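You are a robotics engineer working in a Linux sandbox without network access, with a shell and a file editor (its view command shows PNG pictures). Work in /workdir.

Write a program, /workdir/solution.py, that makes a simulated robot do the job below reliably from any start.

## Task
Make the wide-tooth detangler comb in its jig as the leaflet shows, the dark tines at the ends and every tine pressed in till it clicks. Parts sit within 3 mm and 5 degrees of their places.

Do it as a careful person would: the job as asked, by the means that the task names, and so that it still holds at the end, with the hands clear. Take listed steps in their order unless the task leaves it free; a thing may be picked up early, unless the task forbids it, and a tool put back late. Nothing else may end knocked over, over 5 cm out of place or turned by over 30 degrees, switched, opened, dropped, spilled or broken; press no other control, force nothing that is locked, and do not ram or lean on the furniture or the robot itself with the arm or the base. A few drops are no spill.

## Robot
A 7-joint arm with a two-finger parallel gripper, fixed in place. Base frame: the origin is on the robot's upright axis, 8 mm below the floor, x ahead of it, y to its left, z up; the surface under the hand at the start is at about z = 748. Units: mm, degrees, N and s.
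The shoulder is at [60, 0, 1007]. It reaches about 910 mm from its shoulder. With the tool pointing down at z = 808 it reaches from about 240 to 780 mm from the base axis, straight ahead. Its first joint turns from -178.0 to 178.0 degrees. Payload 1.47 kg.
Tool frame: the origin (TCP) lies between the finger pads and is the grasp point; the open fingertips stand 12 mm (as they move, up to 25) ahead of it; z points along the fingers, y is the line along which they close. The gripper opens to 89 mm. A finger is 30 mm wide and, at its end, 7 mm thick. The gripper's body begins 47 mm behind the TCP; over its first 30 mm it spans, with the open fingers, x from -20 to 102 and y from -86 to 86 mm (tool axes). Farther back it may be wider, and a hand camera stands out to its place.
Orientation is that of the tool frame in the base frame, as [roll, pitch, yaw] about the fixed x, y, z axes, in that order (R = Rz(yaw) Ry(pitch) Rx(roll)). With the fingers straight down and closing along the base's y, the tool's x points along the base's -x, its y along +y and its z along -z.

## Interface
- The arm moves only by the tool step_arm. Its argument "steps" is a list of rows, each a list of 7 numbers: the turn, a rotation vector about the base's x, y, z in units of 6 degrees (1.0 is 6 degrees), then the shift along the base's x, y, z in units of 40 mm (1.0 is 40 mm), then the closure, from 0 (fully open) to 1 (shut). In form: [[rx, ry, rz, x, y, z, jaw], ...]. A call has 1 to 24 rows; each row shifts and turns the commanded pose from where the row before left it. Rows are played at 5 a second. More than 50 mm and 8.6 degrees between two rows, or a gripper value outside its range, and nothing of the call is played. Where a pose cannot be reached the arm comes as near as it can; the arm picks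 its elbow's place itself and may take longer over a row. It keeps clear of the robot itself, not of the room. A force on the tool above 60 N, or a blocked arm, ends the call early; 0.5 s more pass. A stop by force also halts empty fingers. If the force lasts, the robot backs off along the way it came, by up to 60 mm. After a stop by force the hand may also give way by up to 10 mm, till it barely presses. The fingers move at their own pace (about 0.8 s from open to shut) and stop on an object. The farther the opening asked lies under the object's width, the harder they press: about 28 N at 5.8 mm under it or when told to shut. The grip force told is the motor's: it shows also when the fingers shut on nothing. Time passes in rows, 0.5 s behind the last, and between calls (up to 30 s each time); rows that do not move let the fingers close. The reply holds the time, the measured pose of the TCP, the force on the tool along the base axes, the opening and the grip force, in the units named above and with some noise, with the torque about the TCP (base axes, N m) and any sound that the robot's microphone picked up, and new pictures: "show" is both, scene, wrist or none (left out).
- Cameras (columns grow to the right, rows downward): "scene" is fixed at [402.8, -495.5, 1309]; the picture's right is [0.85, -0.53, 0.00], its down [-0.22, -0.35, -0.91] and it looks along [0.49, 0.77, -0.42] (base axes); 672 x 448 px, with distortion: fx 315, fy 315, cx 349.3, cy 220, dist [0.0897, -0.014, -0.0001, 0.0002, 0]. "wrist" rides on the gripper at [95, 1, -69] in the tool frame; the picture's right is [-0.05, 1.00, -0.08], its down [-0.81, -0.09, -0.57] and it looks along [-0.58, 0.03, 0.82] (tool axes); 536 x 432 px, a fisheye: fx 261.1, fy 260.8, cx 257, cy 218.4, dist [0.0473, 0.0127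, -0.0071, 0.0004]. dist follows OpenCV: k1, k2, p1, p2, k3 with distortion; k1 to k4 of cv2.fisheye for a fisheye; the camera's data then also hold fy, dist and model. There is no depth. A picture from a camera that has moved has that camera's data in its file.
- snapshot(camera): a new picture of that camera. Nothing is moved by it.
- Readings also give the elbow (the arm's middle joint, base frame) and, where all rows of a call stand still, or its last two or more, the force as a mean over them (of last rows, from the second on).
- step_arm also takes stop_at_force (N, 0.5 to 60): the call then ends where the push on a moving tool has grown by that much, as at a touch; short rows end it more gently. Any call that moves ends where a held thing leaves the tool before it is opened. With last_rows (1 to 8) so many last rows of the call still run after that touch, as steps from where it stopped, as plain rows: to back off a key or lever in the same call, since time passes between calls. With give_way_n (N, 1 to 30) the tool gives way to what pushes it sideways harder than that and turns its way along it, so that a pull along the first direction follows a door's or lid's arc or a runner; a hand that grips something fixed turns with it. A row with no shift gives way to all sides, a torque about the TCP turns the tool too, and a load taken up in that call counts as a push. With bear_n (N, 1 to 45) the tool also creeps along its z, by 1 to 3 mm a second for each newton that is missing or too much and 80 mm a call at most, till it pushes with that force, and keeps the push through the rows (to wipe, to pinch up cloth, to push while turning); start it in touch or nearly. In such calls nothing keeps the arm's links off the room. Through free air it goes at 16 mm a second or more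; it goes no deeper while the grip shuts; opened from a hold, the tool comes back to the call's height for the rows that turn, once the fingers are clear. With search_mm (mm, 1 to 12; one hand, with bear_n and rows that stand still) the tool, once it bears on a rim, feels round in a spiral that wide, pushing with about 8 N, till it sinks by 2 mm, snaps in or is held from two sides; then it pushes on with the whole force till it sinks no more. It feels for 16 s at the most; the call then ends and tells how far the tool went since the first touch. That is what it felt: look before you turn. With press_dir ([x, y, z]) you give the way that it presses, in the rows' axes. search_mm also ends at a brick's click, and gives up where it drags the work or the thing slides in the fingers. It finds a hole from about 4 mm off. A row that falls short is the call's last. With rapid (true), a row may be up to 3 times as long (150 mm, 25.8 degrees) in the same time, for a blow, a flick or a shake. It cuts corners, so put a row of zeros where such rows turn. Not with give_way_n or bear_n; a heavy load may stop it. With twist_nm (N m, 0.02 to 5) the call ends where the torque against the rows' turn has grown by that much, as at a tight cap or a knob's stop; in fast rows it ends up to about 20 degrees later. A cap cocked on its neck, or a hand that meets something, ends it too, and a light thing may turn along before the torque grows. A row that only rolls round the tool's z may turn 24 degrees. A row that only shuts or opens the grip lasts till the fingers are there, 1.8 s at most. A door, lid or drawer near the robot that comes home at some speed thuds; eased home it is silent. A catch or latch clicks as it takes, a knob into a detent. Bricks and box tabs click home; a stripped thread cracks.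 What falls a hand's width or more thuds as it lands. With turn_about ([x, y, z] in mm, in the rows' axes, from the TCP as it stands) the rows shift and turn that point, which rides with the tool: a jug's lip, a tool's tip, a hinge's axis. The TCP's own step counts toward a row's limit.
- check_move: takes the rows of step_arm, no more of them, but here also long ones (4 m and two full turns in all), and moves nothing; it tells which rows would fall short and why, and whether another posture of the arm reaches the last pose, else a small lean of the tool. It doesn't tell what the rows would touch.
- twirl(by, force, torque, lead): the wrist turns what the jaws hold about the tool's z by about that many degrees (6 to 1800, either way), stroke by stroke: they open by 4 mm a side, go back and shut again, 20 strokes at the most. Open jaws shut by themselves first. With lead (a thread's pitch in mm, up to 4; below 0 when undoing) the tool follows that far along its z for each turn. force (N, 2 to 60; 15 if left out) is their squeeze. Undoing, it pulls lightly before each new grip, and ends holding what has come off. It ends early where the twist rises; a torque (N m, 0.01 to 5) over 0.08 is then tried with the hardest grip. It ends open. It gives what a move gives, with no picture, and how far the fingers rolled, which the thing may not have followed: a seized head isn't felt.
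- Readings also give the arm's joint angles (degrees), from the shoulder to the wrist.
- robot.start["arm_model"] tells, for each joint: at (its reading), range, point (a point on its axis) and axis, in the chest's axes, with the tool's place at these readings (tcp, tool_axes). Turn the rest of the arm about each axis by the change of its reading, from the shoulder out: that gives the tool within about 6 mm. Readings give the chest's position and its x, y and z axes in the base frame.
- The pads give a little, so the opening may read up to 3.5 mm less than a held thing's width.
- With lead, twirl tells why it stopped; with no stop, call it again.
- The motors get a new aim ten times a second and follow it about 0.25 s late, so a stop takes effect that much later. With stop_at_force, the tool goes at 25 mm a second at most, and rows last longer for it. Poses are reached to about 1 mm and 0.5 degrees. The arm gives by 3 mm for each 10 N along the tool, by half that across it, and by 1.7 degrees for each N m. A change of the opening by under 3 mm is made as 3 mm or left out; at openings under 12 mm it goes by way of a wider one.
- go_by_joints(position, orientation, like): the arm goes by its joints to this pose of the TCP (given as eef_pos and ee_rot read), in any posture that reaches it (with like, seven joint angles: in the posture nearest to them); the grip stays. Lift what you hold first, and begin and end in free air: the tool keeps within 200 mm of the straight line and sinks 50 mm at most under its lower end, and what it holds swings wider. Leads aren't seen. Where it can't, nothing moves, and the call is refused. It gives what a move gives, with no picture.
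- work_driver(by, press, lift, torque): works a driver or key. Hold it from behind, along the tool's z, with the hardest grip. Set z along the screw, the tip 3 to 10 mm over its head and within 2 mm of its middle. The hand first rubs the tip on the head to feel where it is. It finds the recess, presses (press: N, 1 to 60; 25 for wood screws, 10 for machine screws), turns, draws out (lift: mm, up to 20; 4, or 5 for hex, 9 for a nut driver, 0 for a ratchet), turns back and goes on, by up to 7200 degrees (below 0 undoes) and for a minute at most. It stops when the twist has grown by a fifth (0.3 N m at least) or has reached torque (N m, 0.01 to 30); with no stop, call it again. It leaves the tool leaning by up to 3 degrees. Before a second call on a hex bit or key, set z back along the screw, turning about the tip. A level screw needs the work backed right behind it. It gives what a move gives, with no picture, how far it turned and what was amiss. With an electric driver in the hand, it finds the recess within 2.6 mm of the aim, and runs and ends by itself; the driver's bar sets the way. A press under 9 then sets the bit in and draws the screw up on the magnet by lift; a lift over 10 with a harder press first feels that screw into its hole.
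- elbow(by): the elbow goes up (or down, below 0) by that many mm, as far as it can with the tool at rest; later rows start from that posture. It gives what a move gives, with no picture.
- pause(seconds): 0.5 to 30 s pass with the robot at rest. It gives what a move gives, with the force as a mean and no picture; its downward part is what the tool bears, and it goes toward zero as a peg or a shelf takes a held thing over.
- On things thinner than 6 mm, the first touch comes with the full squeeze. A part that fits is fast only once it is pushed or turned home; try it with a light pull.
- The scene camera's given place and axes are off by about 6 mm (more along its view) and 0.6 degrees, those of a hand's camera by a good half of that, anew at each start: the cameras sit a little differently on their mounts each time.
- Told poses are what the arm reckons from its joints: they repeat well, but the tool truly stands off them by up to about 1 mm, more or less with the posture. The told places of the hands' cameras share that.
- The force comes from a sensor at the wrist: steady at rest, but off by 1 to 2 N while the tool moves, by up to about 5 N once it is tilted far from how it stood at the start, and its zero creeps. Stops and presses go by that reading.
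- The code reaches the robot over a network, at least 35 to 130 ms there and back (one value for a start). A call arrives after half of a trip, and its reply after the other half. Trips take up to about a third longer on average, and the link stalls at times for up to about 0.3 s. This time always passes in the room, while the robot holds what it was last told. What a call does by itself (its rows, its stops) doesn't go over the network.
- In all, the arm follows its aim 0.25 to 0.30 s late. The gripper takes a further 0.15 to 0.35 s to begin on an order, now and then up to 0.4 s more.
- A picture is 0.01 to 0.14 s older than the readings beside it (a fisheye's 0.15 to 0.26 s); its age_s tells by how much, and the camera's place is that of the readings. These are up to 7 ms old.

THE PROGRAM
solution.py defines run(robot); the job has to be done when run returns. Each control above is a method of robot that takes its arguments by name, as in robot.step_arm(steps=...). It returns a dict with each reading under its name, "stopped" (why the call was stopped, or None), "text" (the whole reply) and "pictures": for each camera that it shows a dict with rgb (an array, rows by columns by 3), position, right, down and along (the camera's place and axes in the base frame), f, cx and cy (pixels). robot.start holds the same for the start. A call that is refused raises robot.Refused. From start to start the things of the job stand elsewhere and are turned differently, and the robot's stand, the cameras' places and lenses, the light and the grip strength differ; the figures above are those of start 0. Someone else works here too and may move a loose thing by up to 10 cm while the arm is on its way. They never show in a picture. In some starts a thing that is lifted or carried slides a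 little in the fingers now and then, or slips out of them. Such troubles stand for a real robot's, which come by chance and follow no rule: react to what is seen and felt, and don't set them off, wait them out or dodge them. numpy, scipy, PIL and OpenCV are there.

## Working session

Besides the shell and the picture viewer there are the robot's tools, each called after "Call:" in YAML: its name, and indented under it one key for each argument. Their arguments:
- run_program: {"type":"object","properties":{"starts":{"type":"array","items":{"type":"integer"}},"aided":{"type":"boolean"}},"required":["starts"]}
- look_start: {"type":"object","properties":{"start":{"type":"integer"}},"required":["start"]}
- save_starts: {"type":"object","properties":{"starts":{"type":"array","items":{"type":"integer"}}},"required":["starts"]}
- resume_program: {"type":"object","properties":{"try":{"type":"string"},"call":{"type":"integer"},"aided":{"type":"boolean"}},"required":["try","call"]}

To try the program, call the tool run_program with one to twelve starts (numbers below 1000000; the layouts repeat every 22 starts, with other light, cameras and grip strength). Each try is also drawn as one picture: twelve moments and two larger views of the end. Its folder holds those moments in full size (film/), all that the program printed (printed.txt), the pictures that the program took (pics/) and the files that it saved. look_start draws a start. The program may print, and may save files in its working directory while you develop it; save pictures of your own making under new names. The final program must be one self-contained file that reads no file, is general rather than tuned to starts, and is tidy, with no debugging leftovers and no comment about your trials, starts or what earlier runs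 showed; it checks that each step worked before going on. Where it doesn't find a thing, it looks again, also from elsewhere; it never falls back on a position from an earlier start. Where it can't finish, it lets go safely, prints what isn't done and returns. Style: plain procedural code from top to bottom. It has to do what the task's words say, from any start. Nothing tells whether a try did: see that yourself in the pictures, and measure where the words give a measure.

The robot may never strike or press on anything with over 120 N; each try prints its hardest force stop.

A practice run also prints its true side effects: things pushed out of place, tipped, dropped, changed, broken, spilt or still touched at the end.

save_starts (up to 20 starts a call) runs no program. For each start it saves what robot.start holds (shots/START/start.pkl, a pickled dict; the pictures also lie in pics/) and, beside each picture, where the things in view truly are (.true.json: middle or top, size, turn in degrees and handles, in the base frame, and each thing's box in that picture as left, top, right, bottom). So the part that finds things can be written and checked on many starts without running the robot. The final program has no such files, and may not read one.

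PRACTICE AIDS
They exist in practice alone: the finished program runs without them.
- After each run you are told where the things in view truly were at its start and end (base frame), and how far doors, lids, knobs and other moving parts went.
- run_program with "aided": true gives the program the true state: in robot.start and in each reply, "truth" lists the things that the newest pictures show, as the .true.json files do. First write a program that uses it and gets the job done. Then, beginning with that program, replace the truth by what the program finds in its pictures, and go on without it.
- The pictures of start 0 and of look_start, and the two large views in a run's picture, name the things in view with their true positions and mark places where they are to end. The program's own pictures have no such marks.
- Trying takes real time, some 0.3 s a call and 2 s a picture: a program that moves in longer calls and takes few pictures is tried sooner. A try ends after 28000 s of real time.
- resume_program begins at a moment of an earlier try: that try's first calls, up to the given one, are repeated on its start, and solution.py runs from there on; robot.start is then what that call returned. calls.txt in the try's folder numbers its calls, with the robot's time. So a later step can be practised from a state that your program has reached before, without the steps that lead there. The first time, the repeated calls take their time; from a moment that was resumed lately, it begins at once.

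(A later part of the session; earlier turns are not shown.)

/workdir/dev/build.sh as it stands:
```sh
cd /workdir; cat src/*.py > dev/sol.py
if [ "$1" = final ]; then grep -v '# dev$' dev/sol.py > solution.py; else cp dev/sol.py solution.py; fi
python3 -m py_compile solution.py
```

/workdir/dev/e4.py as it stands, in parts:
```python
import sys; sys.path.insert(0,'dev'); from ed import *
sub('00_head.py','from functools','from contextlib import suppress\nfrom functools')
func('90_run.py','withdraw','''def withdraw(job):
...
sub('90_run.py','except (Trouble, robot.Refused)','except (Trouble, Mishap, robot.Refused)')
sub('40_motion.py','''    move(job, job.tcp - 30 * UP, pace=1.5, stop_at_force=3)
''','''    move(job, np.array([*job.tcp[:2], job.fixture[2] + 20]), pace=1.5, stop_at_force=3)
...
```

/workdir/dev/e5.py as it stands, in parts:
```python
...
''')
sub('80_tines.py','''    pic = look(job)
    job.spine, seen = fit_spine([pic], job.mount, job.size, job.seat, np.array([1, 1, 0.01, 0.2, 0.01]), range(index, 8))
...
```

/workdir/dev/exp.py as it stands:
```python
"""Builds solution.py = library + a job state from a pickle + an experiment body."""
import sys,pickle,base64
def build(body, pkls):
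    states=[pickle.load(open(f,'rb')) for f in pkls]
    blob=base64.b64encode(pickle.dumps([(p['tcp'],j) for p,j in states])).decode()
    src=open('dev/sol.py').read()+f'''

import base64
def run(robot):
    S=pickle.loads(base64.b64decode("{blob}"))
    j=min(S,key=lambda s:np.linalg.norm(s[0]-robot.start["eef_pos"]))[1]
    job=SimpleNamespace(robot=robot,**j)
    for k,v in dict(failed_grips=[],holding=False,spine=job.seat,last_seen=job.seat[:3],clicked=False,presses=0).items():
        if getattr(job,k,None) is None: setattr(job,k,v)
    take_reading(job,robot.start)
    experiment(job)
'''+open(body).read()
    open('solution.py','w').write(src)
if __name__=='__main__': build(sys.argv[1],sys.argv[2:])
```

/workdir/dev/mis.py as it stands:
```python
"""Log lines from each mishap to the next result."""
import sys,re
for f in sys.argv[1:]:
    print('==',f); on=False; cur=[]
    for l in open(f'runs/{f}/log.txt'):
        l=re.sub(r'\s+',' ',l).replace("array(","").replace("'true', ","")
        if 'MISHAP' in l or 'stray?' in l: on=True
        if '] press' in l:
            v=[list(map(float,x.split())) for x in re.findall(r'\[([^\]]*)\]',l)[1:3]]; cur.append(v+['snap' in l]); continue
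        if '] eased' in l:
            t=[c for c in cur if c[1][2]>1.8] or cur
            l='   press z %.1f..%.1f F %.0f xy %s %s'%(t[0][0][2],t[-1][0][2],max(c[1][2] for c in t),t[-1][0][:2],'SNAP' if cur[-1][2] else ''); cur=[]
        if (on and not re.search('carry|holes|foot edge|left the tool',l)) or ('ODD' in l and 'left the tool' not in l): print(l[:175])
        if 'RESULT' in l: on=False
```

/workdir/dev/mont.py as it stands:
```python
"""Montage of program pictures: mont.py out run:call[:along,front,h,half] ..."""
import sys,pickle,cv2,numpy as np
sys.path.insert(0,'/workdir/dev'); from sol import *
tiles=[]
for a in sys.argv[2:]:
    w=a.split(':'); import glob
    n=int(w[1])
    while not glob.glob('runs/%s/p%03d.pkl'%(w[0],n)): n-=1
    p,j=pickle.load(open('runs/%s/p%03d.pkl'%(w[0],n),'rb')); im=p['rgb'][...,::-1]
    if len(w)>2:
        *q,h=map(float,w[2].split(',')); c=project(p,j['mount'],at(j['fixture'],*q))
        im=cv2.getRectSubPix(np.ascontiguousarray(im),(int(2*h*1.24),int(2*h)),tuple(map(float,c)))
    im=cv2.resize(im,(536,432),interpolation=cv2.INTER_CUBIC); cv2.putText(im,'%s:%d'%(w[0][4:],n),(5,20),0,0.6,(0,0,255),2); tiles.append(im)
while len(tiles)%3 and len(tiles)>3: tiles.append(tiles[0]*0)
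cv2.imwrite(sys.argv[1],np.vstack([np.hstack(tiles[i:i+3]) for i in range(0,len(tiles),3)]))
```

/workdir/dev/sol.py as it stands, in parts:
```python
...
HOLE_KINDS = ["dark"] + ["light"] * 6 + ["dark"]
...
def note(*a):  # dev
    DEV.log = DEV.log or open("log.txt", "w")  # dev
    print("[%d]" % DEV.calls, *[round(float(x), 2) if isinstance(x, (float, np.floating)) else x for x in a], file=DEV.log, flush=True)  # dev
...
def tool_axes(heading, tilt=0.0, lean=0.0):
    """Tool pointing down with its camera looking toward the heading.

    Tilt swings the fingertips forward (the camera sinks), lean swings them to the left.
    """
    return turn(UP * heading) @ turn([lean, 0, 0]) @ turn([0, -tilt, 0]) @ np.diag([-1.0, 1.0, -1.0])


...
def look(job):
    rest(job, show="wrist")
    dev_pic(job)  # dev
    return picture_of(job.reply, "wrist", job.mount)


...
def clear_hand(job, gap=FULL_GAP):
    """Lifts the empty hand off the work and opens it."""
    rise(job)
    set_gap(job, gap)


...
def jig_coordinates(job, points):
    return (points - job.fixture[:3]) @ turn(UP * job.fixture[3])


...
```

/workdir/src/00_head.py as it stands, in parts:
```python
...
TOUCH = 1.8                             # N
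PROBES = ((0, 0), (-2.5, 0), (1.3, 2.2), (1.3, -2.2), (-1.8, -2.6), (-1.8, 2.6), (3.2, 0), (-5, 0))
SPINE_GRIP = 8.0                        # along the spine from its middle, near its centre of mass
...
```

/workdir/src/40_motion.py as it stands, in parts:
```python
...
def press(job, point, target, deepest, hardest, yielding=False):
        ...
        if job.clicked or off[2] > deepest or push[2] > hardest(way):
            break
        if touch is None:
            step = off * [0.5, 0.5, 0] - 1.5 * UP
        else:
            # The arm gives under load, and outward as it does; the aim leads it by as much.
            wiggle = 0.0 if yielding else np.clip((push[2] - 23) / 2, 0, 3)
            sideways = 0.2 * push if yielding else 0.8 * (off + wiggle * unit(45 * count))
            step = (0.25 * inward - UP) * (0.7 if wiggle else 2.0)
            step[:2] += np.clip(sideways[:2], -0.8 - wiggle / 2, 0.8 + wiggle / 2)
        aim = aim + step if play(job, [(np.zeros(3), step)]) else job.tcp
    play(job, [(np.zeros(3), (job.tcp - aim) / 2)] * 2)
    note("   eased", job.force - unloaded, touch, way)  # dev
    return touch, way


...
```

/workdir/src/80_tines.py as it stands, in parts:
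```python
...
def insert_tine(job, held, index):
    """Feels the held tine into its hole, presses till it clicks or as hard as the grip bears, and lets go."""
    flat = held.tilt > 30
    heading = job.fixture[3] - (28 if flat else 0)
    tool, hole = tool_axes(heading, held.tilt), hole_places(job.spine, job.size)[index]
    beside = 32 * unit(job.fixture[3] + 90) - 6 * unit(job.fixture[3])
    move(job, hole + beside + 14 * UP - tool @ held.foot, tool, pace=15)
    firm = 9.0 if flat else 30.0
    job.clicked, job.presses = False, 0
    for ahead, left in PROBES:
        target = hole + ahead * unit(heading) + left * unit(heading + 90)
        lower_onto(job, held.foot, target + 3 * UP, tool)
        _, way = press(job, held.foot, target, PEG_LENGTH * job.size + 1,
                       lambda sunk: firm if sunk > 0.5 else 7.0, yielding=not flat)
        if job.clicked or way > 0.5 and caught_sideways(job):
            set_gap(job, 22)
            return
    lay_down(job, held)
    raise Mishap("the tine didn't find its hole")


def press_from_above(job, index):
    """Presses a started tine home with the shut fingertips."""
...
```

Call:
run_program:
  starts: [38,39,43]
  aided: true

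```text
start 38: the program ran to its end; ended at 2038 s after 1410 calls; force stops 0; side effects: none; picture: runs/041_start38/film.png
truly, at the start (base frame, mm): comb spine middle [397.0, 140.0, 743.0], turned 159.0 degrees; end tine middle [549.0, -39.0, 768.0], turned -95.0 degrees; comb tine middle [586.0, 359.0, 766.0], turned -95.0 degrees; comb tine middle [625.0, 356.0, 766.0], turned -95.0 degrees; comb tine middle [587.0, -43.0, 766.0], turned -95.0 degrees; comb tine middle [664.0, 352.0, 766.0], turned -95.0 degrees; comb tine middle [626.0, -46.0, 766.0], turned -95.0 degrees; comb tine middle [665.0, -50.0, 766.0], turned -95.0 degrees; end tine middle [702.0, 348.0, 768.0], turned -95.0 degrees; jojoba roller bottle middle [544.0, -147.0, 767.0], turned -116.0 degrees; rosemary roller bottle middle [488.0, -245.0, 767.0], turned -108.0 degrees; lavender roller bottle middle [624.0, -129.0, 767.0], turned -64.0 degrees; green roller ball middle [481.0, -309.0, 752.0], turned -95.0 degrees; rosehip roller bottle middle [640.0, -288.0, 767.0], turned -128.0 degrees; yellow roller ball middle [477.0, -359.0, 752.0], turned -95.0 degrees; comb leaflet middle [806.0, 0.0, 856.0], turned -93.0 degrees
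truly, at the end (base frame, mm): comb spine middle [625.0, 154.0, 751.0], turned -95.0 degrees; end tine middle [633.0, 240.0, 780.0], turned -49.0 degrees; comb tine middle [629.0, 198.0, 778.0], turned -19.0 degrees; comb tine middle [722.0, 189.0, 737.0], turned -5.0 degrees; comb tine middle [632.0, 226.0, 778.0], turned -48.0 degrees; comb tine middle [628.0, 184.0, 778.0], turned -17.0 degrees; comb tine middle [630.0, 212.0, 778.0], turned -47.0 degrees; end tine middle [702.0, 348.0, 768.0], turned -95.0 degrees; comb leaflet middle [806.0, 0.0, 856.0], turned -93.0 degrees; lavender roller bottle middle [624.0, -129.0, 767.0], turned -64.0 degrees
truly, parts that move: dial turns from 0 (shut) to 355 (open) degrees: 0 at the start, 0 to 0 on the way, 0 at the end
tine 4: it slid in the fingers
tine 4: it didn't click
tine 4: it didn't click
tine 4: it didn't click
tine 5: the part slipped out of the fingers
tine 5: it didn't click
tine 5: it didn't click
tine 5: it didn't click
tine 5: there is no room to grip the stray tine
tine 5: there is no room to grip the stray tine
tine 6: there is no room to grip the stray tine
tine 6: there is no room to grip the stray tine
tine 6: there is no room to grip the stray tine
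tine 6: there is no room to grip the stray tine
tine 6: there is no room to grip the stray tine
tine 6: there is no room to grip the stray tine
tine 6: there is no room to grip the stray tine
tine 6: there is no room to grip the stray tine
tine 6: there is no room to grip the stray tine
tine 6: there is no room to grip the stray tine
tine 6: there is no room to grip the stray tine
tine 6: there is no room to grip the stray tine
not done: tine 6 wouldn't go in; the spine is in the jig, and 3 of 8 tines remain to be fitted

start 39: the program ran to its end; ended at 551 s after 422 calls; force stops 1, the hardest at 60 N; side effects: none; picture: runs/041_start39/film.png
truly, at the start (base frame, mm): comb spine middle [383.0, 202.0, 756.0], turned 121.0 degrees; end tine middle [641.0, 439.0, 782.0], turned -89.0 degrees; comb tine middle [518.0, 436.0, 780.0], turned -89.0 degrees; comb tine middle [568.0, 37.0, 780.0], turned -89.0 degrees; comb tine middle [600.0, 438.0, 780.0], turned -89.0 degrees; comb tine middle [527.0, 36.0, 780.0], turned -89.0 degrees; comb tine middle [609.0, 38.0, 780.0], turned -89.0 degrees; comb tine middle [650.0, 39.0, 780.0], turned -89.0 degrees; end tine middle [559.0, 437.0, 782.0], turned -89.0 degrees; dial middle [2.0, 379.0, 903.0], turned to 0.0 degrees (shut 0.0, open 355.0); kitchen timer middle [2.0, 379.0, 872.0], turned -71.0 degrees; stirring rod middle [-81.0, 388.0, 930.0], turned -38.0 degrees; utensil pot middle [-97.0, 400.0, 891.0], turned -38.0 degrees; lab beaker middle [-207.0, 366.0, 902.0], turned -82.0 degrees
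truly, at the end (base frame, mm): comb spine middle [584.0, 237.0, 764.0], turned -89.0 degrees; end tine middle [584.0, 225.0, 795.0], turned -76.0 degrees; comb tine middle [582.0, 313.0, 793.0], turned -90.0 degrees; comb tine middle [583.0, 269.0, 793.0], turned -47.0 degrees; comb tine middle [584.0, 240.0, 793.0], turned -12.0 degrees; comb tine middle [583.0, 283.0, 793.0], turned -45.0 degrees; comb tine middle [583.0, 254.0, 793.0], turned -97.0 degrees; comb tine middle [582.0, 298.0, 793.0], turned -132.0 degrees; end tine middle [582.0, 327.0, 795.0], turned 1.0 degrees; comb leaflet middle [841.0, 245.0, 884.0], turned -90.0 degrees; lavender roller bottle middle [611.0, -12.0, 775.0], turned -113.0 degrees; jojoba roller bottle middle [482.0, -70.0, 775.0], turned -102.0 degrees; rosemary roller bottle middle [571.0, -93.0, 775.0], turned -145.0 degrees; rosehip roller bottle middle [661.0, -89.0, 775.0], turned -116.0 degrees
truly, parts that move: dial turns from 0 (shut) to 355 (open) degrees: 0 at the start, 0 to 0 on the way, 0 at the end
done: the spine is in its jig and all eight tines have clicked in

start 43: the program ran to its end; ended at 744 s after 536 calls; force stops 1, the hardest at 60 N; side effects: none; picture: runs/041_start43/film.png
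truly, at the start (base frame, mm): comb spine middle [447.0, 61.0, 750.0], turned 45.0 degrees; end tine middle [624.0, -84.0, 777.0], turned -97.0 degrees; comb tine middle [589.0, 323.0, 775.0], turned -97.0 degrees; comb tine middle [630.0, 318.0, 775.0], turned -97.0 degrees; comb tine middle [582.0, -79.0, 775.0], turned -97.0 degrees; comb tine middle [541.0, -74.0, 775.0], turned -97.0 degrees; comb tine middle [672.0, 313.0, 775.0], turned -97.0 degrees; comb tine middle [666.0, -89.0, 775.0], turned -97.0 degrees; end tine middle [714.0, 308.0, 777.0], turned -97.0 degrees; jojoba roller bottle middle [504.0, -124.0, 772.0], turned -106.0 degrees; rosemary roller bottle middle [499.0, -243.0, 772.0], turned -146.0 degrees; lavender roller bottle middle [576.0, -155.0, 772.0], turned -156.0 degrees; rosehip roller bottle middle [578.0, -282.0, 772.0], turned -91.0 degrees; green roller ball middle [471.0, -346.0, 757.0], turned -97.0 degrees; yellow roller ball middle [465.0, -394.0, 757.0], turned -97.0 degrees
truly, at the end (base frame, mm): comb spine middle [627.0, 117.0, 758.0], turned -97.0 degrees; end tine middle [638.0, 209.0, 790.0], turned 130.0 degrees; comb tine middle [631.0, 149.0, 789.0], turned -17.0 degrees; comb tine middle [629.0, 134.0, 788.0], turned -18.0 degrees; comb tine middle [635.0, 179.0, 788.0], turned -138.0 degrees; comb tine middle [633.0, 164.0, 788.0], turned -97.0 degrees; comb tine middle [627.0, 119.0, 788.0], turned 173.0 degrees; comb tine middle [636.0, 194.0, 788.0], turned -139.0 degrees; end tine middle [626.0, 104.0, 790.0], turned -97.0 degrees; comb leaflet middle [850.0, 163.0, 863.0], turned -96.0 degrees; jojoba roller bottle middle [504.0, -124.0, 772.0], turned -106.0 degrees; lavender roller bottle middle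 [576.0, -155.0, 772.0], turned -156.0 degrees
tine 1: the part slipped out of the fingers
tine 2: it slid in the fingers
done: the spine is in its jig and all eight tines have clicked in
```

```bash
cd /workdir && for s in 38 39 43; do echo == $s; grep -B14 -A4 "ODD.*stopped\|ODD.*force" runs/041_start$s/log.txt | grep -v "spine\|follow" | sed 's/  */ /g' | cut -c1-260 | tail -21; done
```

```text
== 38
[844] contrast 0.51 [628. 932.]
[844] taper [ 0.26 -0.34]
[844] fit tine light [-281.73 -26.56 49.31] [-31.74 -87.49] level 0.58 ('true', array([ -54.04, -321.43, -4.06]), 1, -19.0)
[844] contrast 0.61 [135. 420.]
[848] stray? [311. 420. 5.]
[862] stray? [-272. -98. 5.]
[870] taper [-0.36 0.51]
[870] fit tine light [-279.39 -19.17 52.81] [424.9 -70.04] level 0.47 ('true', array([ -89.62, -310.43, -7.55]), 1, -19.0)
[870] contrast 0.64 [326. 622.]
[870] TAKE light [624.33 357. 738.3 ] cost 9.6 heading -80.0 tilt 0.0
[880] gap 8.5 8.41 [ 0.04 0. -0.34] 28.1
[881] carry [156. 28. 62.] 0
[882] carry [156. 63. 62.] 0
[883] carry [27. 50. 77.] 0
[886] ODD 1270.9 ['stopped in row 14: the held thing left the tool; the commanded pose is now the measured one'] [64.4, 44.4, -47.2, 97.0, 15.2, 60.8, 108.6] 0.0
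[886] MISHAP the part slipped out of the fingers [29. 52. 77.]
[892] stray? [56. 60. 5.]
[900] taper [2.67 1.8 ]
[900] fit tine light [56.58 59.88 4.05] [25.76 -0.34] level 0.3 ('true', array([0.55, 0.7 , 0.21]), 90, 20.0)
== 39
[136] press [ 0.21 -0.26 -12.23] [ 0.53 -1.62 14.82] 8.8 
[137] eased [-0.29 1.07 1.42] 0.33 11.89
[140] nudge [-2.24 3. 0.37]
[150] press [-0.06 -0.85 9.92] [0. 0. 0.] 0.0 
[151] press [0.36 0.04 9.12] [-0.1 -0.29 0.17] 0.0 
[152] press [-0.43 0.65 6.62] [0.01 0.11 0.07] 0.0 
[153] press [0.36 0.08 5.12] [0.01 0.01 0.07] 0.0 
[154] press [-0.2 0.05 4.43] [0.11 0.01 1.67] 0.0 
[155] press [-0.2 -0.19 4.43] [0.11 0.21 3.47] 0.0 
[156] press [-0.17 -0.54 4.35] [0.21 0.01 5.67] 0.0 
[157] press [ 0.82 -0.74 4.18] [ 0.21 -0.09 7.87] 0.0 
[158] press [ 1.07 -0.39 4.09] [ 0.31 -0.1 10.17] 0.0 
[159] press [-0.99 -0.28 3.81] [-0.09 0.11 11.37] 0.0 
[160] press [0.28 0.54 3.42] [ 0.11 0.21 13.57] 0.0 
[161] ODD 234.0 ['heard: snap', 'stopped in row 1: the force on the tool passed its limit at 60 N (the readings are from after the stop); the commanded pose is now the measured one'] [45.4, 33.5, -18.8, 93.1, 13.0, 54.7, 110.8] 0.0
[161] press [-0.96 1.06 -0.29] [-0.29 0.22 1.07] 0.0 snap
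[162] eased [-0.25 -0.34 1.11] -4.43 4.72
[162] RESULT 1 0 [45.4, 33.5, -18.9, 93.1, 13.0, 54.7, 110.8]
[162] TAKE light [650.59 38.62 750.53] cost 4.8 heading 40.0 tilt 0.0
== 43
[88] fit tine dark [150.15 55.27 5.36] [ 3.83 -0.94] level 0.39 ('true', array([ 1.56, 0.48, -0.42]), 90, 177.0)
--
[282] nudge [-2.76 0.73 -0.9 ]
[292] press [0.05 0.38 9.54] [0. 0. 0.] 0.0 
[293] press [-0.01 0.07 8.74] [-0.02 0.03 0.14] 0.0 
[294] press [0.18 0.09 6.84] [0.08 0.04 0.04] 0.0 
[295] press [ 0.41 -0.08 6.04] [0.18 0.05 0.04] 0.0 
[296] press [ 0.47 -0.32 4.76] [ 0.01 -0.27 1.64] 0.0 
[297] press [0.26 0.11 4.67] [ 0.1 -0.16 3.34] 0.0 
[298] press [-0.74 -0.46 4.69] [ 0.19 -0.05 5.64] 0.0 
[299] press [ 0.08 -0.31 4.51] [ 0.1 -0.16 8.44] 0.0 
[300] press [ 1.03 -0.39 4.32] [ 0.41 -0.22 10.54] 0.0 
[301] press [ 0.03 -0.16 3.94] [ 0.22 -0.35 12.34] 0.0 
[302] press [-0.41 -0.36 3.75] [ 0.11 -0.26 13.64] 0.0 
[303] press [ 0.42 -0.65 3.36] [ 0.33 -0.43 15.94] 0.0 
[304] press [0.22 0.53 3.07] [ 0.21 -0.25 17.24] 0.0 
[305] ODD 442.4 ['heard: snap', 'stopped in row 1: the force on the tool passed its limit at 60 N (the readings are from after the stop); the commanded pose is now the measured one'] [30.4, 33.0, -15.3, 94.1, 10.4, 52.9, 108.3] 0.0
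[305] press [-1.09 0.62 -0.63] [-0.74 0.14 1.74] 0.0 snap
[306] eased [-0.33 -0.53 1.55] -4.67 5.3
[306] RESULT 1 1 [30.5, 33.0, -15.3, 94.1, 10.4, 52.8, 108.2]
[306] TAKE light [583.08 -79.22 745.08] cost 4.8 heading 40.0 tilt 0.0
```

```bash
cd /workdir && sed -i "s/carry|holes|foot edge|left the tool/carry|holes|foot edge|left the tool|taper|heard: snap'.\]/; s/'ODD' in l and 'left the tool' not in l/'ODD' in l and 'left the tool' not in l and \"snap']\" not in l/" dev/mis.py; python3 dev/mis.py 041_start38 | grep -v "ODD.*snap'\]" | awk '/fit tine/{f=$0; next} /contrast/{if($3>1.0) print f; next} {print}' | cut -c1-140 | awk -F'[][]' '!/^\[/ || $2<1110' | head -90
```

```text
  File "/workdir/dev/mis.py", line 13
    if (on and not re.search('carry|holes|foot edge|left the tool|taper|heard: snap'.]',l)) or ('ODD' in l and 'left the tool' not in l and "snap']" not in l): print(l[:175])
                                                                                     ^
SyntaxError: closing parenthesis ']' does not match opening parenthesis '('
```

```bash
cd /workdir && cat > dev/mis.py <<'EOF'
"""Log lines from each mishap to the next result."""
import sys,re
for f in sys.argv[1:]:
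    print('==',f); on=False; cur=[]; fit=''
    for l in open(f'runs/{f}/log.txt'):
        l=re.sub(r'\s+',' ',l).replace("array(","").replace("'true', ","")
        if 'MISHAP' in l or 'stray?' in l: on=True
        if '] press' in l:
            v=[list(map(float,x.split())) for x in re.findall(r'\[([^\]]*)\]',l)[1:3]]; cur.append(v+['snap' in l]); continue
        if '] eased' in l:
            t=[c for c in cur if c[1][2]>1.8] or cur
            l='   press z %.1f..%.1f F %.0f xy %s %s'%(t[0][0][2],t[-1][0][2],max(c[1][2] for c in t),t[-1][0][:2],'SNAP' if cur[-1][2] else ''); cur=[]
        if 'fit tine' in l or 'fallen' in l: fit=l; continue
        if '] contrast' in l:
            if float(l.split()[2])<=1: continue
            l=fit
        if re.search(r"carry|holes|foot edge|left the tool|taper|follow|\['heard: snap'\]",l): continue
        if on or 'ODD' in l: print(l[:135])
        if 'RESULT' in l: on=False
EOF
python3 dev/mis.py 041_start38 | head -84
```

```text
== 041_start38
[262] MISHAP it slid in the fingers [18. 84. 60.] 
[267] stray? [-4. 74. 5.] 
[274] fit tine light [-2.89 74.23 4.1 ] [26.15 -0.67] level 0.39 ([0.75, 0.62, 0.16]), 90, -159.0) 
[274] flat ease 13.23 
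   press z -0.3..-0.3 F 3 xy [0.4, -0.17] 
[297] ground 0.53 
[298] gap 8.5 8.41 [-0.71 0.58 -0.58] 28.0 
[302] foot [0.3 0.65] ([-0.37, -0.05, -0.19]), 58, -120.0) 58.0 [ 5.59 0. 44.28] 
   press z 0.1..-1.8 F 10 xy [0.0, -0.02] 
[320] nudge [-1.96 1.38 0.07] 
   press z 9.8..-4.6 F 0 xy [0.04, 0.05] 
[340] MISHAP it didn't click [35. 0. 92.] 
[345] stray? [43. 0. 22.] 
[352] stray? [ 85. 105. 5.] 
[359] fit tine light [ 84.21 105.8 4.22] [136.91 -0.74] level 0.33 ([0.25, 0.65, 0.04]), 90, 132.0) 
[359] flat ease -27.38 
[359] loose grip 9.09 (0, 21, 20, 0, 0, 3.3, 4.0) 
   press z -0.1..-0.1 F 5 xy [0.04, -0.42] 
[384] gap 8.5 8.41 [-0.28 0.67 0.47] 27.8 
[396] stray? [ 60. 112. 5.] 
[403] fit tine light [ 59.24 111.8 4.19] [195.53 -1.12] level 0.32 ([0.6 , 1.28, 0.07]), 90, 10.0) 
[403] flat ease 12.07 
   press z -0.1..-0.1 F 5 xy [0.3, -0.02] 
[426] ground 0.66 
[427] gap 8.5 8.41 [1.23 1.29 0.36] 28.1 
[432] foot [-0.1 0.8] ([-1.27, 0.13, -0.86]), 58, 94.0) 58.0 [ 5.66 0. 44.05] 
   press z 0.1..-2.1 F 10 xy [0.25, -0.28] 
[450] nudge [-0.98 2.03 0.13] 
   press z 10.2..-5.0 F 0 xy [0.22, 0.12] 
[471] MISHAP it didn't click [35. -1. 92.] 
[476] stray? [44. -1. 22.] 
[483] stray? [ 71. -67. 5.] 
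[490] fit tine light [ 73.1 -67.52 4.16] [-20.31 -0.57] level 0.38 ([1.33, 1.06, 0.1 ]), 90, 155.0) 
[490] flat ease -98.7 
[490] loose grip 23.72 (270, 28, 67, 0, -0.5, 3.3, 3.9) 
   press z -0.1..-0.1 F 3 xy [0.59, -0.07] 
[515] gap 55.2 55.49 [ 0.02 0.6 -0.49] 27.6 
[527] stray? [ 60. 111. 5.] 
[534] fit tine light [ 60.34 110.33 4.18] [196.06 -0.89] level 0.39 ([0.15, 0.19, 0.08]), 90, 11.0) 
[534] flat ease 12.68 
   press z -0.3..-0.3 F 5 xy [0.04, -0.19] 
[557] ground 0.49 
[558] gap 8.5 8.41 [1.24 1.46 0.14] 27.8 
[563] foot [0.05 0.65] ([-0.31, -0.62, -0.83]), 58, -177.0) 58.0 [ 5.55 0. 44.24] 
   press z 0.0..-1.9 F 9 xy [0.2, -0.56] 
[581] nudge [-1.97 1.39 0.02] 
   press z 9.7..-5.0 F 0 xy [-0.22, -0.13] 
[602] MISHAP it didn't click [36. -0. 94.] 
[607] stray? [43. -1. 22.] 
[625] stray? [ 85. -138. 5.] 
[632] stray? [ 87. -166. 5.] 
[639] stray? [-270. -31. 5.] 
[647] stray? [-305. 57. 5.] 
[657] stray? [ 74. -42. 5.] 
[667] stray? [-271. -65. 5.] 
[674] stray? [ -6. 414. 5.] 
[681] stray? [-305. 41. 5.] 
[695] stray? [100. -52. 5.] 
[703] stray? [-272. -98. 5.] 
[712] TAKE light [585.82 360.53 738.3 ] cost 9.6 heading -80.0 tilt 0.0 
[722] gap 8.5 8.41 [-0.01 0.2 -0.34] 28.2 
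[730] foot [-0.25 2.75] ([-1.04, -0.07, -1.11]), 21, -17.0) 20.0 [-8.66 0. 42.58] 
   press z 0.7..-9.9 F 19 xy [0.58, -0.41] 
[756] nudge [-1.88 2.23 0.69] 
   press z 4.3..-1.2 F 22 xy [-2.2, 1.16] SNAP
[782] RESULT 3 4 [35.6, 34.9, -20.9, 94.1, 14.5, 53.7, 105.0] 
[785] stray? [30. -1. 22.] 
[803] stray? [-271. -31. 5.] 
[810] stray? [-305. 58. 5.] 
[822] stray? [-271. -65. 5.] 
[829] stray? [-14. 415. 5.] 
[836] stray? [-305. 41. 5.] 
[848] stray? [311. 420. 5.] 
[862] stray? [-272. -98. 5.] 
[870] TAKE light [624.33 357. 738.3 ] cost 9.6 heading -80.0 tilt 0.0 
[880] gap 8.5 8.41 [ 0.04 0. -0.34] 28.1 
[886] MISHAP the part slipped out of the fingers [29. 52. 77.] 
[892] stray? [56. 60. 5.] 
[900] fit tine light [56.58 59.88 4.05] [25.76 -0.34] level 0.3 ([0.55, 0.7 , 0.21]), 90, 20.0) 
[900] flat ease 5.67 
   press z -0.5..-0.5 F 5 xy [0.05, -0.11] 
[923] ground 0.45 
[924] gap 8.5 8.41 [-0.31 0.04 -0.97] 28.1 Exception ignored on flushing sys.stdout:
BrokenPipeError: [Errno 32] Broken pipe
```

```bash
cd /workdir && awk -F'[][]' '($2>=309 && $2<=320) || ($2>=570 && $2<=581) || ($2>=737 && $2<=756)' runs/041_start38/log.txt | sed 's/  */ /g' | cut -c1-100; awk '$1>=316 && $1<=324' runs/041_start38/joints.txt | sed 's/\[[^]]*\]//' ; cat dev/flat.py; python3 dev/flat.py 026 029 036 041 2>&1 | cut -c1-150 | tail -60
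```

```text
[309] press [ 0.22 -0.02 2.56] [0. 0. 0.] 8.5 
[310] press [0.11 0.07 1.66] [ 0.54 -0.08 0. ] 8.5 
[311] press [ 0.34 -0.07 0.96] [0.21 0.19 0.2 ] 8.5 
[312] press [0.26 0.25 0.14] [ 0.58 -0.48 2.1 ] 8.5 
[313] press [ 0.01 -0.01 -0.62] [0.28 0.6 4.3 ] 8.5 
[314] press [ 0.1 -0. -1.04] [0.58 0.63 6. ] 8.5 
[315] press [ 0.04 0.02 -1.56] [0.82 0.15 7.4 ] 8.5 
[316] press [ 0. -0.02 -1.82] [0.86 0.85 9.6 ] 8.5 
[317] eased [0.13 1.53 1.9 ] -0.14 1.96
[320] nudge [-1.96 1.38 0.07]
[570] press [-0.24 -0.32 3.53] [0. 0. 0.] 8.5 
[571] press [-0.34 -0.32 2.63] [-0.36 0.22 0.49] 8.5 
[572] press [0.64 0.91 0.73] [-0.15 0.14 0.19] 8.5 
[573] press [ 0.72 -0.06 0.47] [0.55 1.21 1.79] 8.5 
[574] press [ 0.59 -0.21 0.01] [0.76 2.23 3.39] 8.5 
[575] press [ 0.57 -0.12 -0.81] [1. 1.85 5.39] 8.5 
[576] press [ 0.42 0.14 -1.43] [1.6 0.7 6.69] 8.5 
[577] press [ 0.2 -0.56 -1.85] [1.43 1.49 9.19] 8.5 
[578] eased [-0.35 0.46 1.99] -0.01 1.86
[581] nudge [-1.97 1.39 0.02]
[737] press [-0.11 0.11 3.46] [0. 0. 0.] 8.5 
[738] press [ 0.03 -0.38 2.06] [-0.01 -0.07 0.36] 8.5 
[739] press [ 0.04 -0.48 1.76] [-0.12 0.02 1.66] 8.5 
[740] press [ 0.11 -0.1 0.66] [-0.42 1.1 3.76] 8.5 
[741] press [-0.11 -0.27 0.37] [-0.39 0.7 5.86] 8.5 
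[742] press [ 0.11 -0.11 -0.2 ] [-0.14 0.22 7.46] 8.5 
[743] press [ 0.01 -0.12 -0.6 ] [-0.52 1.09 10.06] 8.5 
[744] press [ 0.2 -0.15 -1. ] [-0.37 0.5 12.06] 8.5 
[745] press [ 0.02 -0.31 -1.91] [-0.14 1.32 12.66] 8.5 
[746] press [-0.01 -0.3 -2.29] [-0.03 1.23 14.76] 8.5 
[747] press [-0.05 -0.35 -2.78] [-0.2 0.82 16.86] 8.5 
[748] press [ 0.45 -0.31 -3.38] [ 0.45 1.48 18.46] 8.5 
[749] press [ 0.82 -0.26 -5.46] [ 0.05 0.34 18.36] 8.5 
[750] press [ 0.66 -0.12 -7.14] [ 0.72 -1.51 18.06] 8.5 
[751] press [ 0.78 -0.31 -8.34] [ 0.7 -1.31 18.56] 8.5 
[752] press [ 0.58 -0.41 -9.94] [ 0.57 -0.92 19.36] 8.5 
[753] eased [-0.13 0.48 0.86] -0.66 10.59
[756] nudge [-1.88 2.23 0.69]
316 397.1  [616.6 179.3 794.8] 57 39 8.5 [-0.6  1.5  9.9]
317 398.1  [616.5 179.5 795.8] 57 38 8.5 [0.3 2.1 2.2]
318 399.2  [615.2 178.9 796.6] 57 38 8.5 [ 2.28 -0.1   2.25]
319 400.4  [616.6 179.3 796.3] 57 38 8.5 [-0.81  1.28  3.05]
320 401.6  [616.4 179.3 796.3] 57 38 8.5 [0.24 0.48 3.02]
321 403.1  [616.4 179.1 795.5] 57 38 22.3 [0.19 0.69 0.84]
322 404.4  [615.7 178.9 854.1] 57 38 22.3 [0.4 0.4 0.1]
323 406.5  [629.  190.2 854.1] 85 0 22.3 [-0.3  0.5  0.4]
324 407.9  [628.9 190.3 854. ] 85 0 0.0 [-0.43  0.51  0.07]
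import sys,re,glob,numpy as np
for f in sorted(sum((glob.glob('runs/%s*/log.txt'%a) for a in sys.argv[1:]),[])):
    L=open(f).read().split('\n')
    for i,l in enumerate(L):
        if '] foot [' in l and ' 58.0 ' in l:
            below=float(re.findall(r'\[([^\]]*)\]',l)[1].split()[1]); P=[]; out='?'
            for m in L[i+1:]:
                if '] eased' in m: break
                if '   press' in m: P.append([list(map(float,x.split())) for x in re.findall(r'\[([^\]]*)\]',m)[1:3]])
                if 'eased' in m or 'MISHAP' in m: break
            n=0
            for m in L[i+1:]:
                n+='eased' in m
                if 'RESULT' in m or 'MISHAP' in m: out=m[m.index(']')+2:][:22]; break
            if not P: continue
            P=np.array(P); T=P[P[:,1,2]>1.8]; c,s=np.cos(np.radians(-28)),np.sin(np.radians(-28))
            if len(T): print(f[5:17],l[:6],'touch %.1f end %.1f F %.0f'%(T[0,0,2]-below,T[-1,0,2]-below,T[-1,1,2]),'ahead',(T[:,1,0]*c+T[:,1,1]*s).round(1),'left %.1f'%(-T[:,1,0]*s+T[:,1,1]*c).mean(),n,out)
026_start18/ [407]  touch -0.2 end -3.9 F 12 ahead [0.9 1.6 1.7 0.9 1.9 0.3] left -1.1 2 RESULT 7 1 [21.3, 26.7
026_start19/ [189]  touch -1.1 end -4.6 F 11 ahead [-0.5 -0.9 -0.3  0.1  0.  -0.9] left 0.1 2 RESULT 0 1 [10.6, 44.9
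026_start21/ [254]  touch -0.4 end -4.6 F 11 ahead [0.2 1.5 1.3 1.  0.9 0.4] left -0.3 2 RESULT 4 1 [66.1, 62.1
026_start21/ [392]  touch -0.2 end -4.4 F 11 ahead [-0.4 -0.5  0.3  0.9  0.2 -0.2] left -0.6 2 RESULT 6 1 [33.7, 30.4
029_start22/ [154]  touch -0.1 end -2.0 F 10 ahead [-0.5 -1.  -0.5 -1.  -0.7] left 0.8 2 MISHAP it didn't click
029_start22/ [374]  touch -0.7 end -3.4 F 11 ahead [-0.1 -0.1 -0.5  0.1  1.6 -0. ] left 0.4 2 RESULT 1 1 [27.6, 33.4
029_start22/ [624]  touch -0.7 end -3.7 F 9 ahead [0.7 0.8 1.  1.2 0.8] left 0.8 2 RESULT 4 2 [24.1, 30.1
029_start22/ [820]  touch 0.2 end -3.1 F 11 ahead [-0.9 -0.  -0.1 -0.1  1.   1.6] left -0.1 2 RESULT 7 0 [11.3, 26.9
029_start24/ [203]  touch 0.0 end -2.5 F 10 ahead [-0.4  0.1 -0.   1.6  1.1  1.5] left 0.0 2 RESULT 0 1 [30.2, 43.2
029_start24/ [337]  touch -0.4 end -4.1 F 9 ahead [-0.8 -0.9 -0.6 -0.9  0.7  0.6] left -0.0 0 MISHAP the part slippe
029_start24/ [620]  touch 3.3 end 3.4 F 9 ahead [-0.5 -0.3  0.9  2. ] left -0.3 8 MISHAP the tine didn't
029_start24/ [749]  touch 3.9 end 3.9 F 8 ahead [-0.6 -0.6  0.5] left 1.1 8 MISHAP the tine didn't
029_start24/ [877]  touch 3.5 end 3.5 F 8 ahead [0.1 1.2 1.3] left 0.6 8 MISHAP the tine didn't
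029_start25/ [250]  touch -0.8 end -4.1 F 9 ahead [-0.4  0.2  0.5  1.5  0.6 -0.5] left 0.3 2 RESULT 0 3 [-43.7, 41.
029_start25/ [457]  touch -0.7 end -4.3 F 10 ahead [ 0.6  0.1  0.6 -0.1  0.4  0.9] left 0.6 2 RESULT 1 3 [-42.8, 40.
029_start25/ [821]  touch -0.9 end -3.8 F 10 ahead [-0.6 -0.9  0.5 -0.3 -0.2] left 0.6 2 RESULT 5 0 [-68.7, 34.
029_start25/ [952]  touch -0.8 end -4.2 F 9 ahead [ 0.5  0.  -0.1  0.3 -0.4] left -0.4 2 RESULT 7 1 [-64.7, 32.
029_start26/ [196]  touch -0.8 end -4.1 F 10 ahead [ 0.2  0.9  1.   1.6  0.3 -0.2] left -0.6 2 RESULT 1 1 [-27.8, 38.
029_start27/ [469]  touch -3.0 end -7.9 F 6 ahead [-2.8 -1.9 -2.3 -1.1 -1.2] left -2.4 1 RESULT 1 4 [-10.3, 34.
029_start27/ [622]  touch 0.7 end -6.5 F 9 ahead [-0.6 -3.  -4.  -3.5] left 1.1 2 RESULT 3 1 [7.7, 36.9,
029_start27/ [771]  touch 0.8 end 0.8 F 8 ahead [0.9 1.4 1.9] left -0.2 2 RESULT 5 1 [-4.3, 29.3
029_start42/ [218]  touch -1.8 end -9.2 F 4 ahead [-0.5 -0.6 -0.8  0.3 -0.   0.8] left 0.7 1 RESULT 1 2 [4.9, 30.8,
036_start28/ [374]  touch -6.4 end -6.3 F 9 ahead [-3.1 -3.1 -4.3] left 0.1 3 MISHAP it didn't click
036_start30/ [435]  touch -0.3 end -6.8 F 9 ahead [-0.8 -3.4 -3.6 -4.5] left 0.2 2 RESULT 5 2 [-66.7, 34.
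036_start30/ [621]  touch -1.9 end -7.6 F 4 ahead [-0.1 -0.9 -0.2  0.7] left -1.0 1 RESULT 7 2 [-94.5, 32.
036_start36/ [258]  touch -0.8 end -2.9 F 11 ahead [-1.3 -3.3 -2.1 -2.8 -3.2] left -0.8 2 MISHAP it didn't click
036_start36/ [381]  touch 0.8 end 0.7 F 7 ahead [0.2 0.7 0.4] left -0.0 3 RESULT 1 2 [11.9, 34.6
036_start36/ [575]  touch -2.1 end -5.3 F 11 ahead [-0.2  0.9  0.2  0.  -0.3 -0.9] left 0.6 2 RESULT 4 1 [36.2, 30.9
036_start36/ [736]  touch 0.5 end 0.5 F 9 ahead [0.1 0.9 2.1 1.7] left -0.7 3 RESULT 6 1 [31.9, 29.0
036_start37/ [340]  touch -1.8 end -4.8 F 11 ahead [-1.8 -1.5 -1.2 -0.1 -0.9 -1.7] left -0.9 2 RESULT 5 1 [41.9, 31.3
041_start38/ [302]  touch -0.5 end -2.5 F 10 ahead [ 0.7 -0.   0.2  0.7  0.4] left 0.6 2 MISHAP it didn't click
041_start38/ [432]  touch -0.7 end -2.9 F 10 ahead [-0.8 -1.5 -2.1 -1.6 -1.5] left 1.4 2 MISHAP it didn't click
041_start38/ [563]  touch -0.6 end -2.5 F 9 ahead [-0.4  0.   1.1  0.6] left 1.9 2 MISHAP it didn't click
041_start38/ [929]  touch -1.1 end -2.5 F 10 ahead [ 0.   0.8 -1.3 -1.1] left 0.3 2 MISHAP it didn't click
041_start38/ [1013] touch 0.0 end -2.6 F 11 ahead [ 0.3 -0.7 -0.5  1.3  0.6] left 1.4 2 MISHAP it didn't click
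041_start38/ [1158] touch -0.9 end -2.8 F 10 ahead [-1.4 -2.3 -1.5 -1.3  0.5] left 0.8 2 MISHAP it didn't click
041_start43/ [161]  touch -1.1 end -4.4 F 9 ahead [-0.7 -1.1  0.7 -0.7 -1.6] left 1.2 2 RESULT 0 1 [26.5, 34.3
041_start43/ [263]  touch -1.1 end -3.9 F 11 ahead [-0.8 -1.1 -0.9 -0.3 -0.8 -0.3] left 0.3 2 RESULT 1 1 [30.5, 33.0
```

```bash
cd /workdir && python3 - <<'EOF'
import re,glob,collections
R=collections.defaultdict(list)
for f in sorted(glob.glob('runs/0[234]*/log.txt')):
    L=open(f).read().split('\n')
    for i,l in enumerate(L):
        if 'press' in l and l.endswith(' 0.0 snap'):
            prev=[m for m in L[i-3:i] if '   press' in m][-1]; F=float(re.findall(r'\[([^\]]*)\]',prev)[2].split()[2])
            stop=any('passed its limit' in m for m in L[i-2:i]); idx=[m for m in L[i:i+5] if 'RESULT' in m]
            R[idx[0].split()[2] if idx else '?'].append('%d%s'%(F,'!'*stop))
for k in sorted(R): print(k,' '.join(R[k]))
EOF
cat > dev/x_ins.py <<'EOF'
def experiment(job):
    job.jaw=1.0; job.holding=job.reply["finger_gap"]; index=len(job.fitted); job.clicked=False
    held=SimpleNamespace(kind=HOLE_KINDS[index],foot=np.array(FOOT),axis=tool_axes(0,38)[2],tilt=38.0)
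    note("stray? gap",job.holding)
    try:
        insert_tine(job,held,index)
        if not job.clicked: press_from_above(job,index)
        note("RESULT")
    except Mishap as m: print(m); note("MISHAP",m)
    clear_hand(job); look(job)
EOF
python3 - <<'EOF'
import sys; sys.path.insert(0,'/workdir/dev'); from ed import *
sub('80_tines.py','firm = 9.0 if flat else 30.0','firm = 21.0 if flat else 30.0')
EOF
sh dev/build.sh; (echo "FOOT=[5.59,0.3,44.28]"; cat dev/x_ins.py) > dev/x_tmp.py; python3 dev/exp.py dev/x_tmp.py runs/041_start38/p302.pkl
```

```text
0 13 21 10 21! 19 13
1 13 19 13 16 20 20 13! 17!
2 15 17 16
3 16 20 15 12 21 13
4 15 14 21! 18 16 12
5 15 12 18 15 9
6 14 13 14 19 14
7 14! 21 12
```

Call:
resume_program:
  try: "041_start38"
  call: 302
  aided: true

```text
start 38: the program ran to its end; ended at 434 s after 52 calls; force stops 0; side effects: none; picture: runs/042_start38/film.png
truly, at the start (base frame, mm): comb spine middle [397.0, 140.0, 743.0], turned 159.0 degrees; end tine middle [549.0, -39.0, 768.0], turned -95.0 degrees; comb tine middle [586.0, 359.0, 766.0], turned -95.0 degrees; comb tine middle [625.0, 356.0, 766.0], turned -95.0 degrees; comb tine middle [587.0, -43.0, 766.0], turned -95.0 degrees; comb tine middle [664.0, 352.0, 766.0], turned -95.0 degrees; comb tine middle [626.0, -46.0, 766.0], turned -95.0 degrees; comb tine middle [665.0, -50.0, 766.0], turned -95.0 degrees; end tine middle [702.0, 348.0, 768.0], turned -95.0 degrees; jojoba roller bottle middle [544.0, -147.0, 767.0], turned -116.0 degrees; rosemary roller bottle middle [488.0, -245.0, 767.0], turned -108.0 degrees; lavender roller bottle middle [624.0, -129.0, 767.0], turned -64.0 degrees; green roller ball middle [481.0, -309.0, 752.0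], turned -95.0 degrees; rosehip roller bottle middle [640.0, -288.0, 767.0], turned -128.0 degrees; yellow roller ball middle [477.0, -359.0, 752.0], turned -95.0 degrees; comb leaflet middle [806.0, 0.0, 856.0], turned -93.0 degrees
truly, at the end (base frame, mm): comb spine middle [626.0, 154.0, 751.0], turned -95.0 degrees; end tine middle [634.0, 239.0, 780.0], turned -49.0 degrees; comb tine middle [586.0, 359.0, 766.0], turned -95.0 degrees; comb tine middle [625.0, 356.0, 766.0], turned -95.0 degrees; comb tine middle [632.0, 225.0, 778.0], turned -48.0 degrees; comb tine middle [664.0, 352.0, 766.0], turned -95.0 degrees; comb tine middle [631.0, 212.0, 778.0], turned -47.0 degrees; comb tine middle [629.0, 197.0, 778.0], turned -137.0 degrees; end tine middle [702.0, 348.0, 768.0], turned -95.0 degrees; comb leaflet middle [806.0, 0.0, 856.0], turned -93.0 degrees; lavender roller bottle middle [624.0, -129.0, 767.0], turned -64.0 degrees; jojoba roller bottle middle [544.0, -147.0, 767.0], turned -116.0 degrees
```

```bash
cd /workdir && sed 's/  */ /g' runs/042_start38/log.txt | cut -c1-110
```

```text
[0] stray? gap 8.5
[7] press [-0.04 -0.15 2.45] [0. 0. 0.] 8.5 
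[8] press [ 0.13 -0.07 1.65] [ 0.16 -0.32 -0.41] 8.5 
[9] press [ 0.21 -0.3 0.49] [ 0.23 -0.01 1.69] 8.5 
[10] press [0.01 0.01 0.03] [ 0.7 -0.77 3.29] 8.5 
[11] press [ 0.14 0.06 -0.83] [ 0.36 -0.3 4.89] 8.5 
[12] press [ 0.05 -0.25 -1.39] [-0.04 0.77 6.69] 8.5 
[13] press [-0. -0.23 -1.71] [0.01 0.27 8.29] 8.5 
[14] press [ 0.14 -0.15 -2.08] [ 0.45 -0.19 10.29] 8.5 
[15] press [ 0.22 0.06 -3.48] [-0.03 0.67 11.99] 8.5 
[16] press [ 0.34 -0.23 -3.6 ] [ 0.38 -0.5 12.99] 8.5 
[17] press [ 0.13 -0.49 -3.82] [ 0.07 0.68 15.39] 8.5 
[18] press [ 0.12 -0.72 -4.44] [ 0.49 0.42 17.99] 8.5 
[19] press [-0.71 0.47 -5.84] [ 0.14 -0.12 17.99] 8.5 
[20] press [-1.37 0.45 -8.18] [-1.02 0.48 19.29] 8.5 
[21] press [-1.41 0.48 -8.18] [-1.72 1.52 21.89] 8.5 
[22] eased [0.93 0.73 1.59] -0.03 8.21
[25] nudge [-2.26 0.95 -0.22]
[35] press [-0.58 -0.41 9.71] [0. 0. 0.] 0.0 
[36] press [ 0.51 -0.21 8.61] [ 0.48 -0.22 -0.25] 0.0 
[37] press [0.22 0.16 6.42] [ 0.06 0.05 -0.15] 0.0 
[38] press [-0.35 0.41 5.71] [-0.03 -0.16 0.05] 0.0 
[39] press [-0.07 -0.11 4.72] [-0.12 -0.17 1.55] 0.0 
[40] press [-0.03 -0.51 4.52] [-0.32 -0.19 3.05] 0.0 
[41] press [-0.32 -0.23 4.44] [-0.11 -0.37 5.25] 0.0 
[42] press [ 0.56 -0.7 4.35] [-0.92 -0.25 8.25] 0.0 
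[43] press [-0.18 -0.3 4.15] [-0.73 -0.13 10.35] 0.0 
[44] press [-0.87 -0.01 3.87] [-0.53 -0.11 12.95] 0.0 
[45] press [ 0.02 -0.58 4.08] [-1.24 -0.07 14.85] 0.0 
[46] press [0.05 0.17 3.28] [-1.3 0.62 16.65] 0.0 
[47] press [-0.03 -0.32 3.02] [-1.28 0.42 18.85] 0.0 
[48] ODD 429.3 ['heard: snap'] [28.1, 33.1, -11.2, 95.5, 7.6, 51.2, 109.6] 0.0
[48] press [ 0.82 0.91 -0.6 ] [ 0.52 -0.62 16.95] 0.0 snap
[49] eased [0.46 0.46 1.45] -4.52 5.12
[49] RESULT
```

```bash
cd /workdir && python3 - <<'EOF'
import sys; sys.path.insert(0,'/workdir/dev'); from ed import *
sub('80_tines.py','    firm = 21.0 if flat else 30.0\n','    limits = FLAT_PUSH if flat else UPRIGHT_PUSH\n')
sub('80_tines.py','lambda sunk: firm if sunk > 0.5 else 7.0,','lambda sunk: limits[np.searchsorted(PUSH_STAGES, sunk)],')
sub('80_tines.py','way > 0.5 and caught','way > PUSH_STAGES[0] and caught')
sub('00_head.py','''PROBES =''','''PUSH_STAGES = (0.5, 4.3)                # mm since the touch at which a peg has entered, and stands by itself
UPRIGHT_PUSH = (7.0, 30.0, 30.0)        # the hardest push in N before, between and after these, for each grip
FLAT_PUSH = (7.0, 22.0, 9.0)
PROBES =''')
sub('40_motion.py','(0.7 if wiggle else 2.0)','(2.0 if yielding else 0.7 if wiggle else 1.2)')
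EOF
sh dev/build.sh; python3 dev/mis.py 041_start38 | awk -F'[][]' '/^\[/ && $2>1030 && $2<1330' | head -30; grep "leaflet" runs/041_start38/log.txt; python3 - <<'EOF'
import sys,pickle; sys.path.insert(0,'/workdir/dev'); from sol import *
p,j=pickle.load(open('/workdir/runs/041_start38/p302.pkl','rb')); j=SimpleNamespace(**j); print(jig_coordinates(j,j.leaflet[0]),j.leaflet[1]-j.fixture[3])
EOF
R=041_start38; python3 dev/mont.py dev/m.png $R:607 $R:628 $R:1400:50,-80,5,90
```

```text
[1050] MISHAP it didn't click [22. -1. 94.] 
[1055] stray? [30. -1. 22.] 
[1062] stray? [-12. -88. 5.] 
[1070] fit tine light [-13.29 -87.19 4.16] [161.58 -0.44] level 0.38 ([0.46, 0.74, 0.1 ]), 90, -23.0) 
[1070] flat ease -8.82 
[1070] loose grip 51.96 (104, 28, 66, 5, -0.85, 2.0, 2.6) 
[1111] gap 54.5 53.85 [-0.02 -0.33 -0.37] 27.7 
[1123] stray? [-1. 75. 5.] 
[1130] fit tine light [ 0.04 75.78 4.02] [25.14 -0.52] level 0.38 ([0.6 , 0.86, 0.24]), 90, -160.0) 
[1130] flat ease 13.64 
[1153] ground 0.37 
[1154] gap 8.1 8.41 [-0.42 -0.02 -1.03] 27.9 
[1158] foot [0.25 0.95] ([-0.91, -0.52, -0.4 ]), 58, -122.0) 58.0 [ 5.57 0. 44.02] 
[1176] nudge [-1.02 1.28 0.4 ] 
[1197] MISHAP it didn't click [21. -1. 93.] 
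[1202] stray? [30. -0. 22.] 
[1209] stray? [ 41. -93. 5.] 
[1216] fit tine light [ 43.39 -93.38 4.17] [ 0.86 -0.88] level 0.29 ([1.34, 1.14, 0.09]), 90, -5.0) 
[1216] flat ease -50.29 
[1216] MISHAP there is no room to grip the stray tine [ 38. -57. 168.] 
[1220] stray? [ 41. -93. 5.] 
[1227] fit tine light [ 43.28 -93.3 4.19] [ 0.67 -0.91] level 0.3 ([1.2 , 1.13, 0.07]), 90, -5.0) 
[1227] flat ease -50.89 
[1227] MISHAP there is no room to grip the stray tine [ 38. -59. 169.] 
[1228] TAKE light [662.84 353.46 738.3 ] cost 9.6 heading -80.0 tilt 0.0 
[1238] gap 8.5 8.41 [-0.46 0.04 -0.09] 28.1 
[1245] foot [0.05 1.55] ([-1.22, 0.12, -0.28]), 20, -15.0) 20.0 [-8.38 0. 42.4 ] 
[1269] RESULT 4 6 [41.5, 40.5, -29.2, 96.2, 24.4, 50.1, 97.0] 
[1273] stray? [16. -1. 22.] 
[1280] stray? [ 41. -93. 5.] 
[22] leaflet score 2.86
[-148. -106.    0.] 2.5
```

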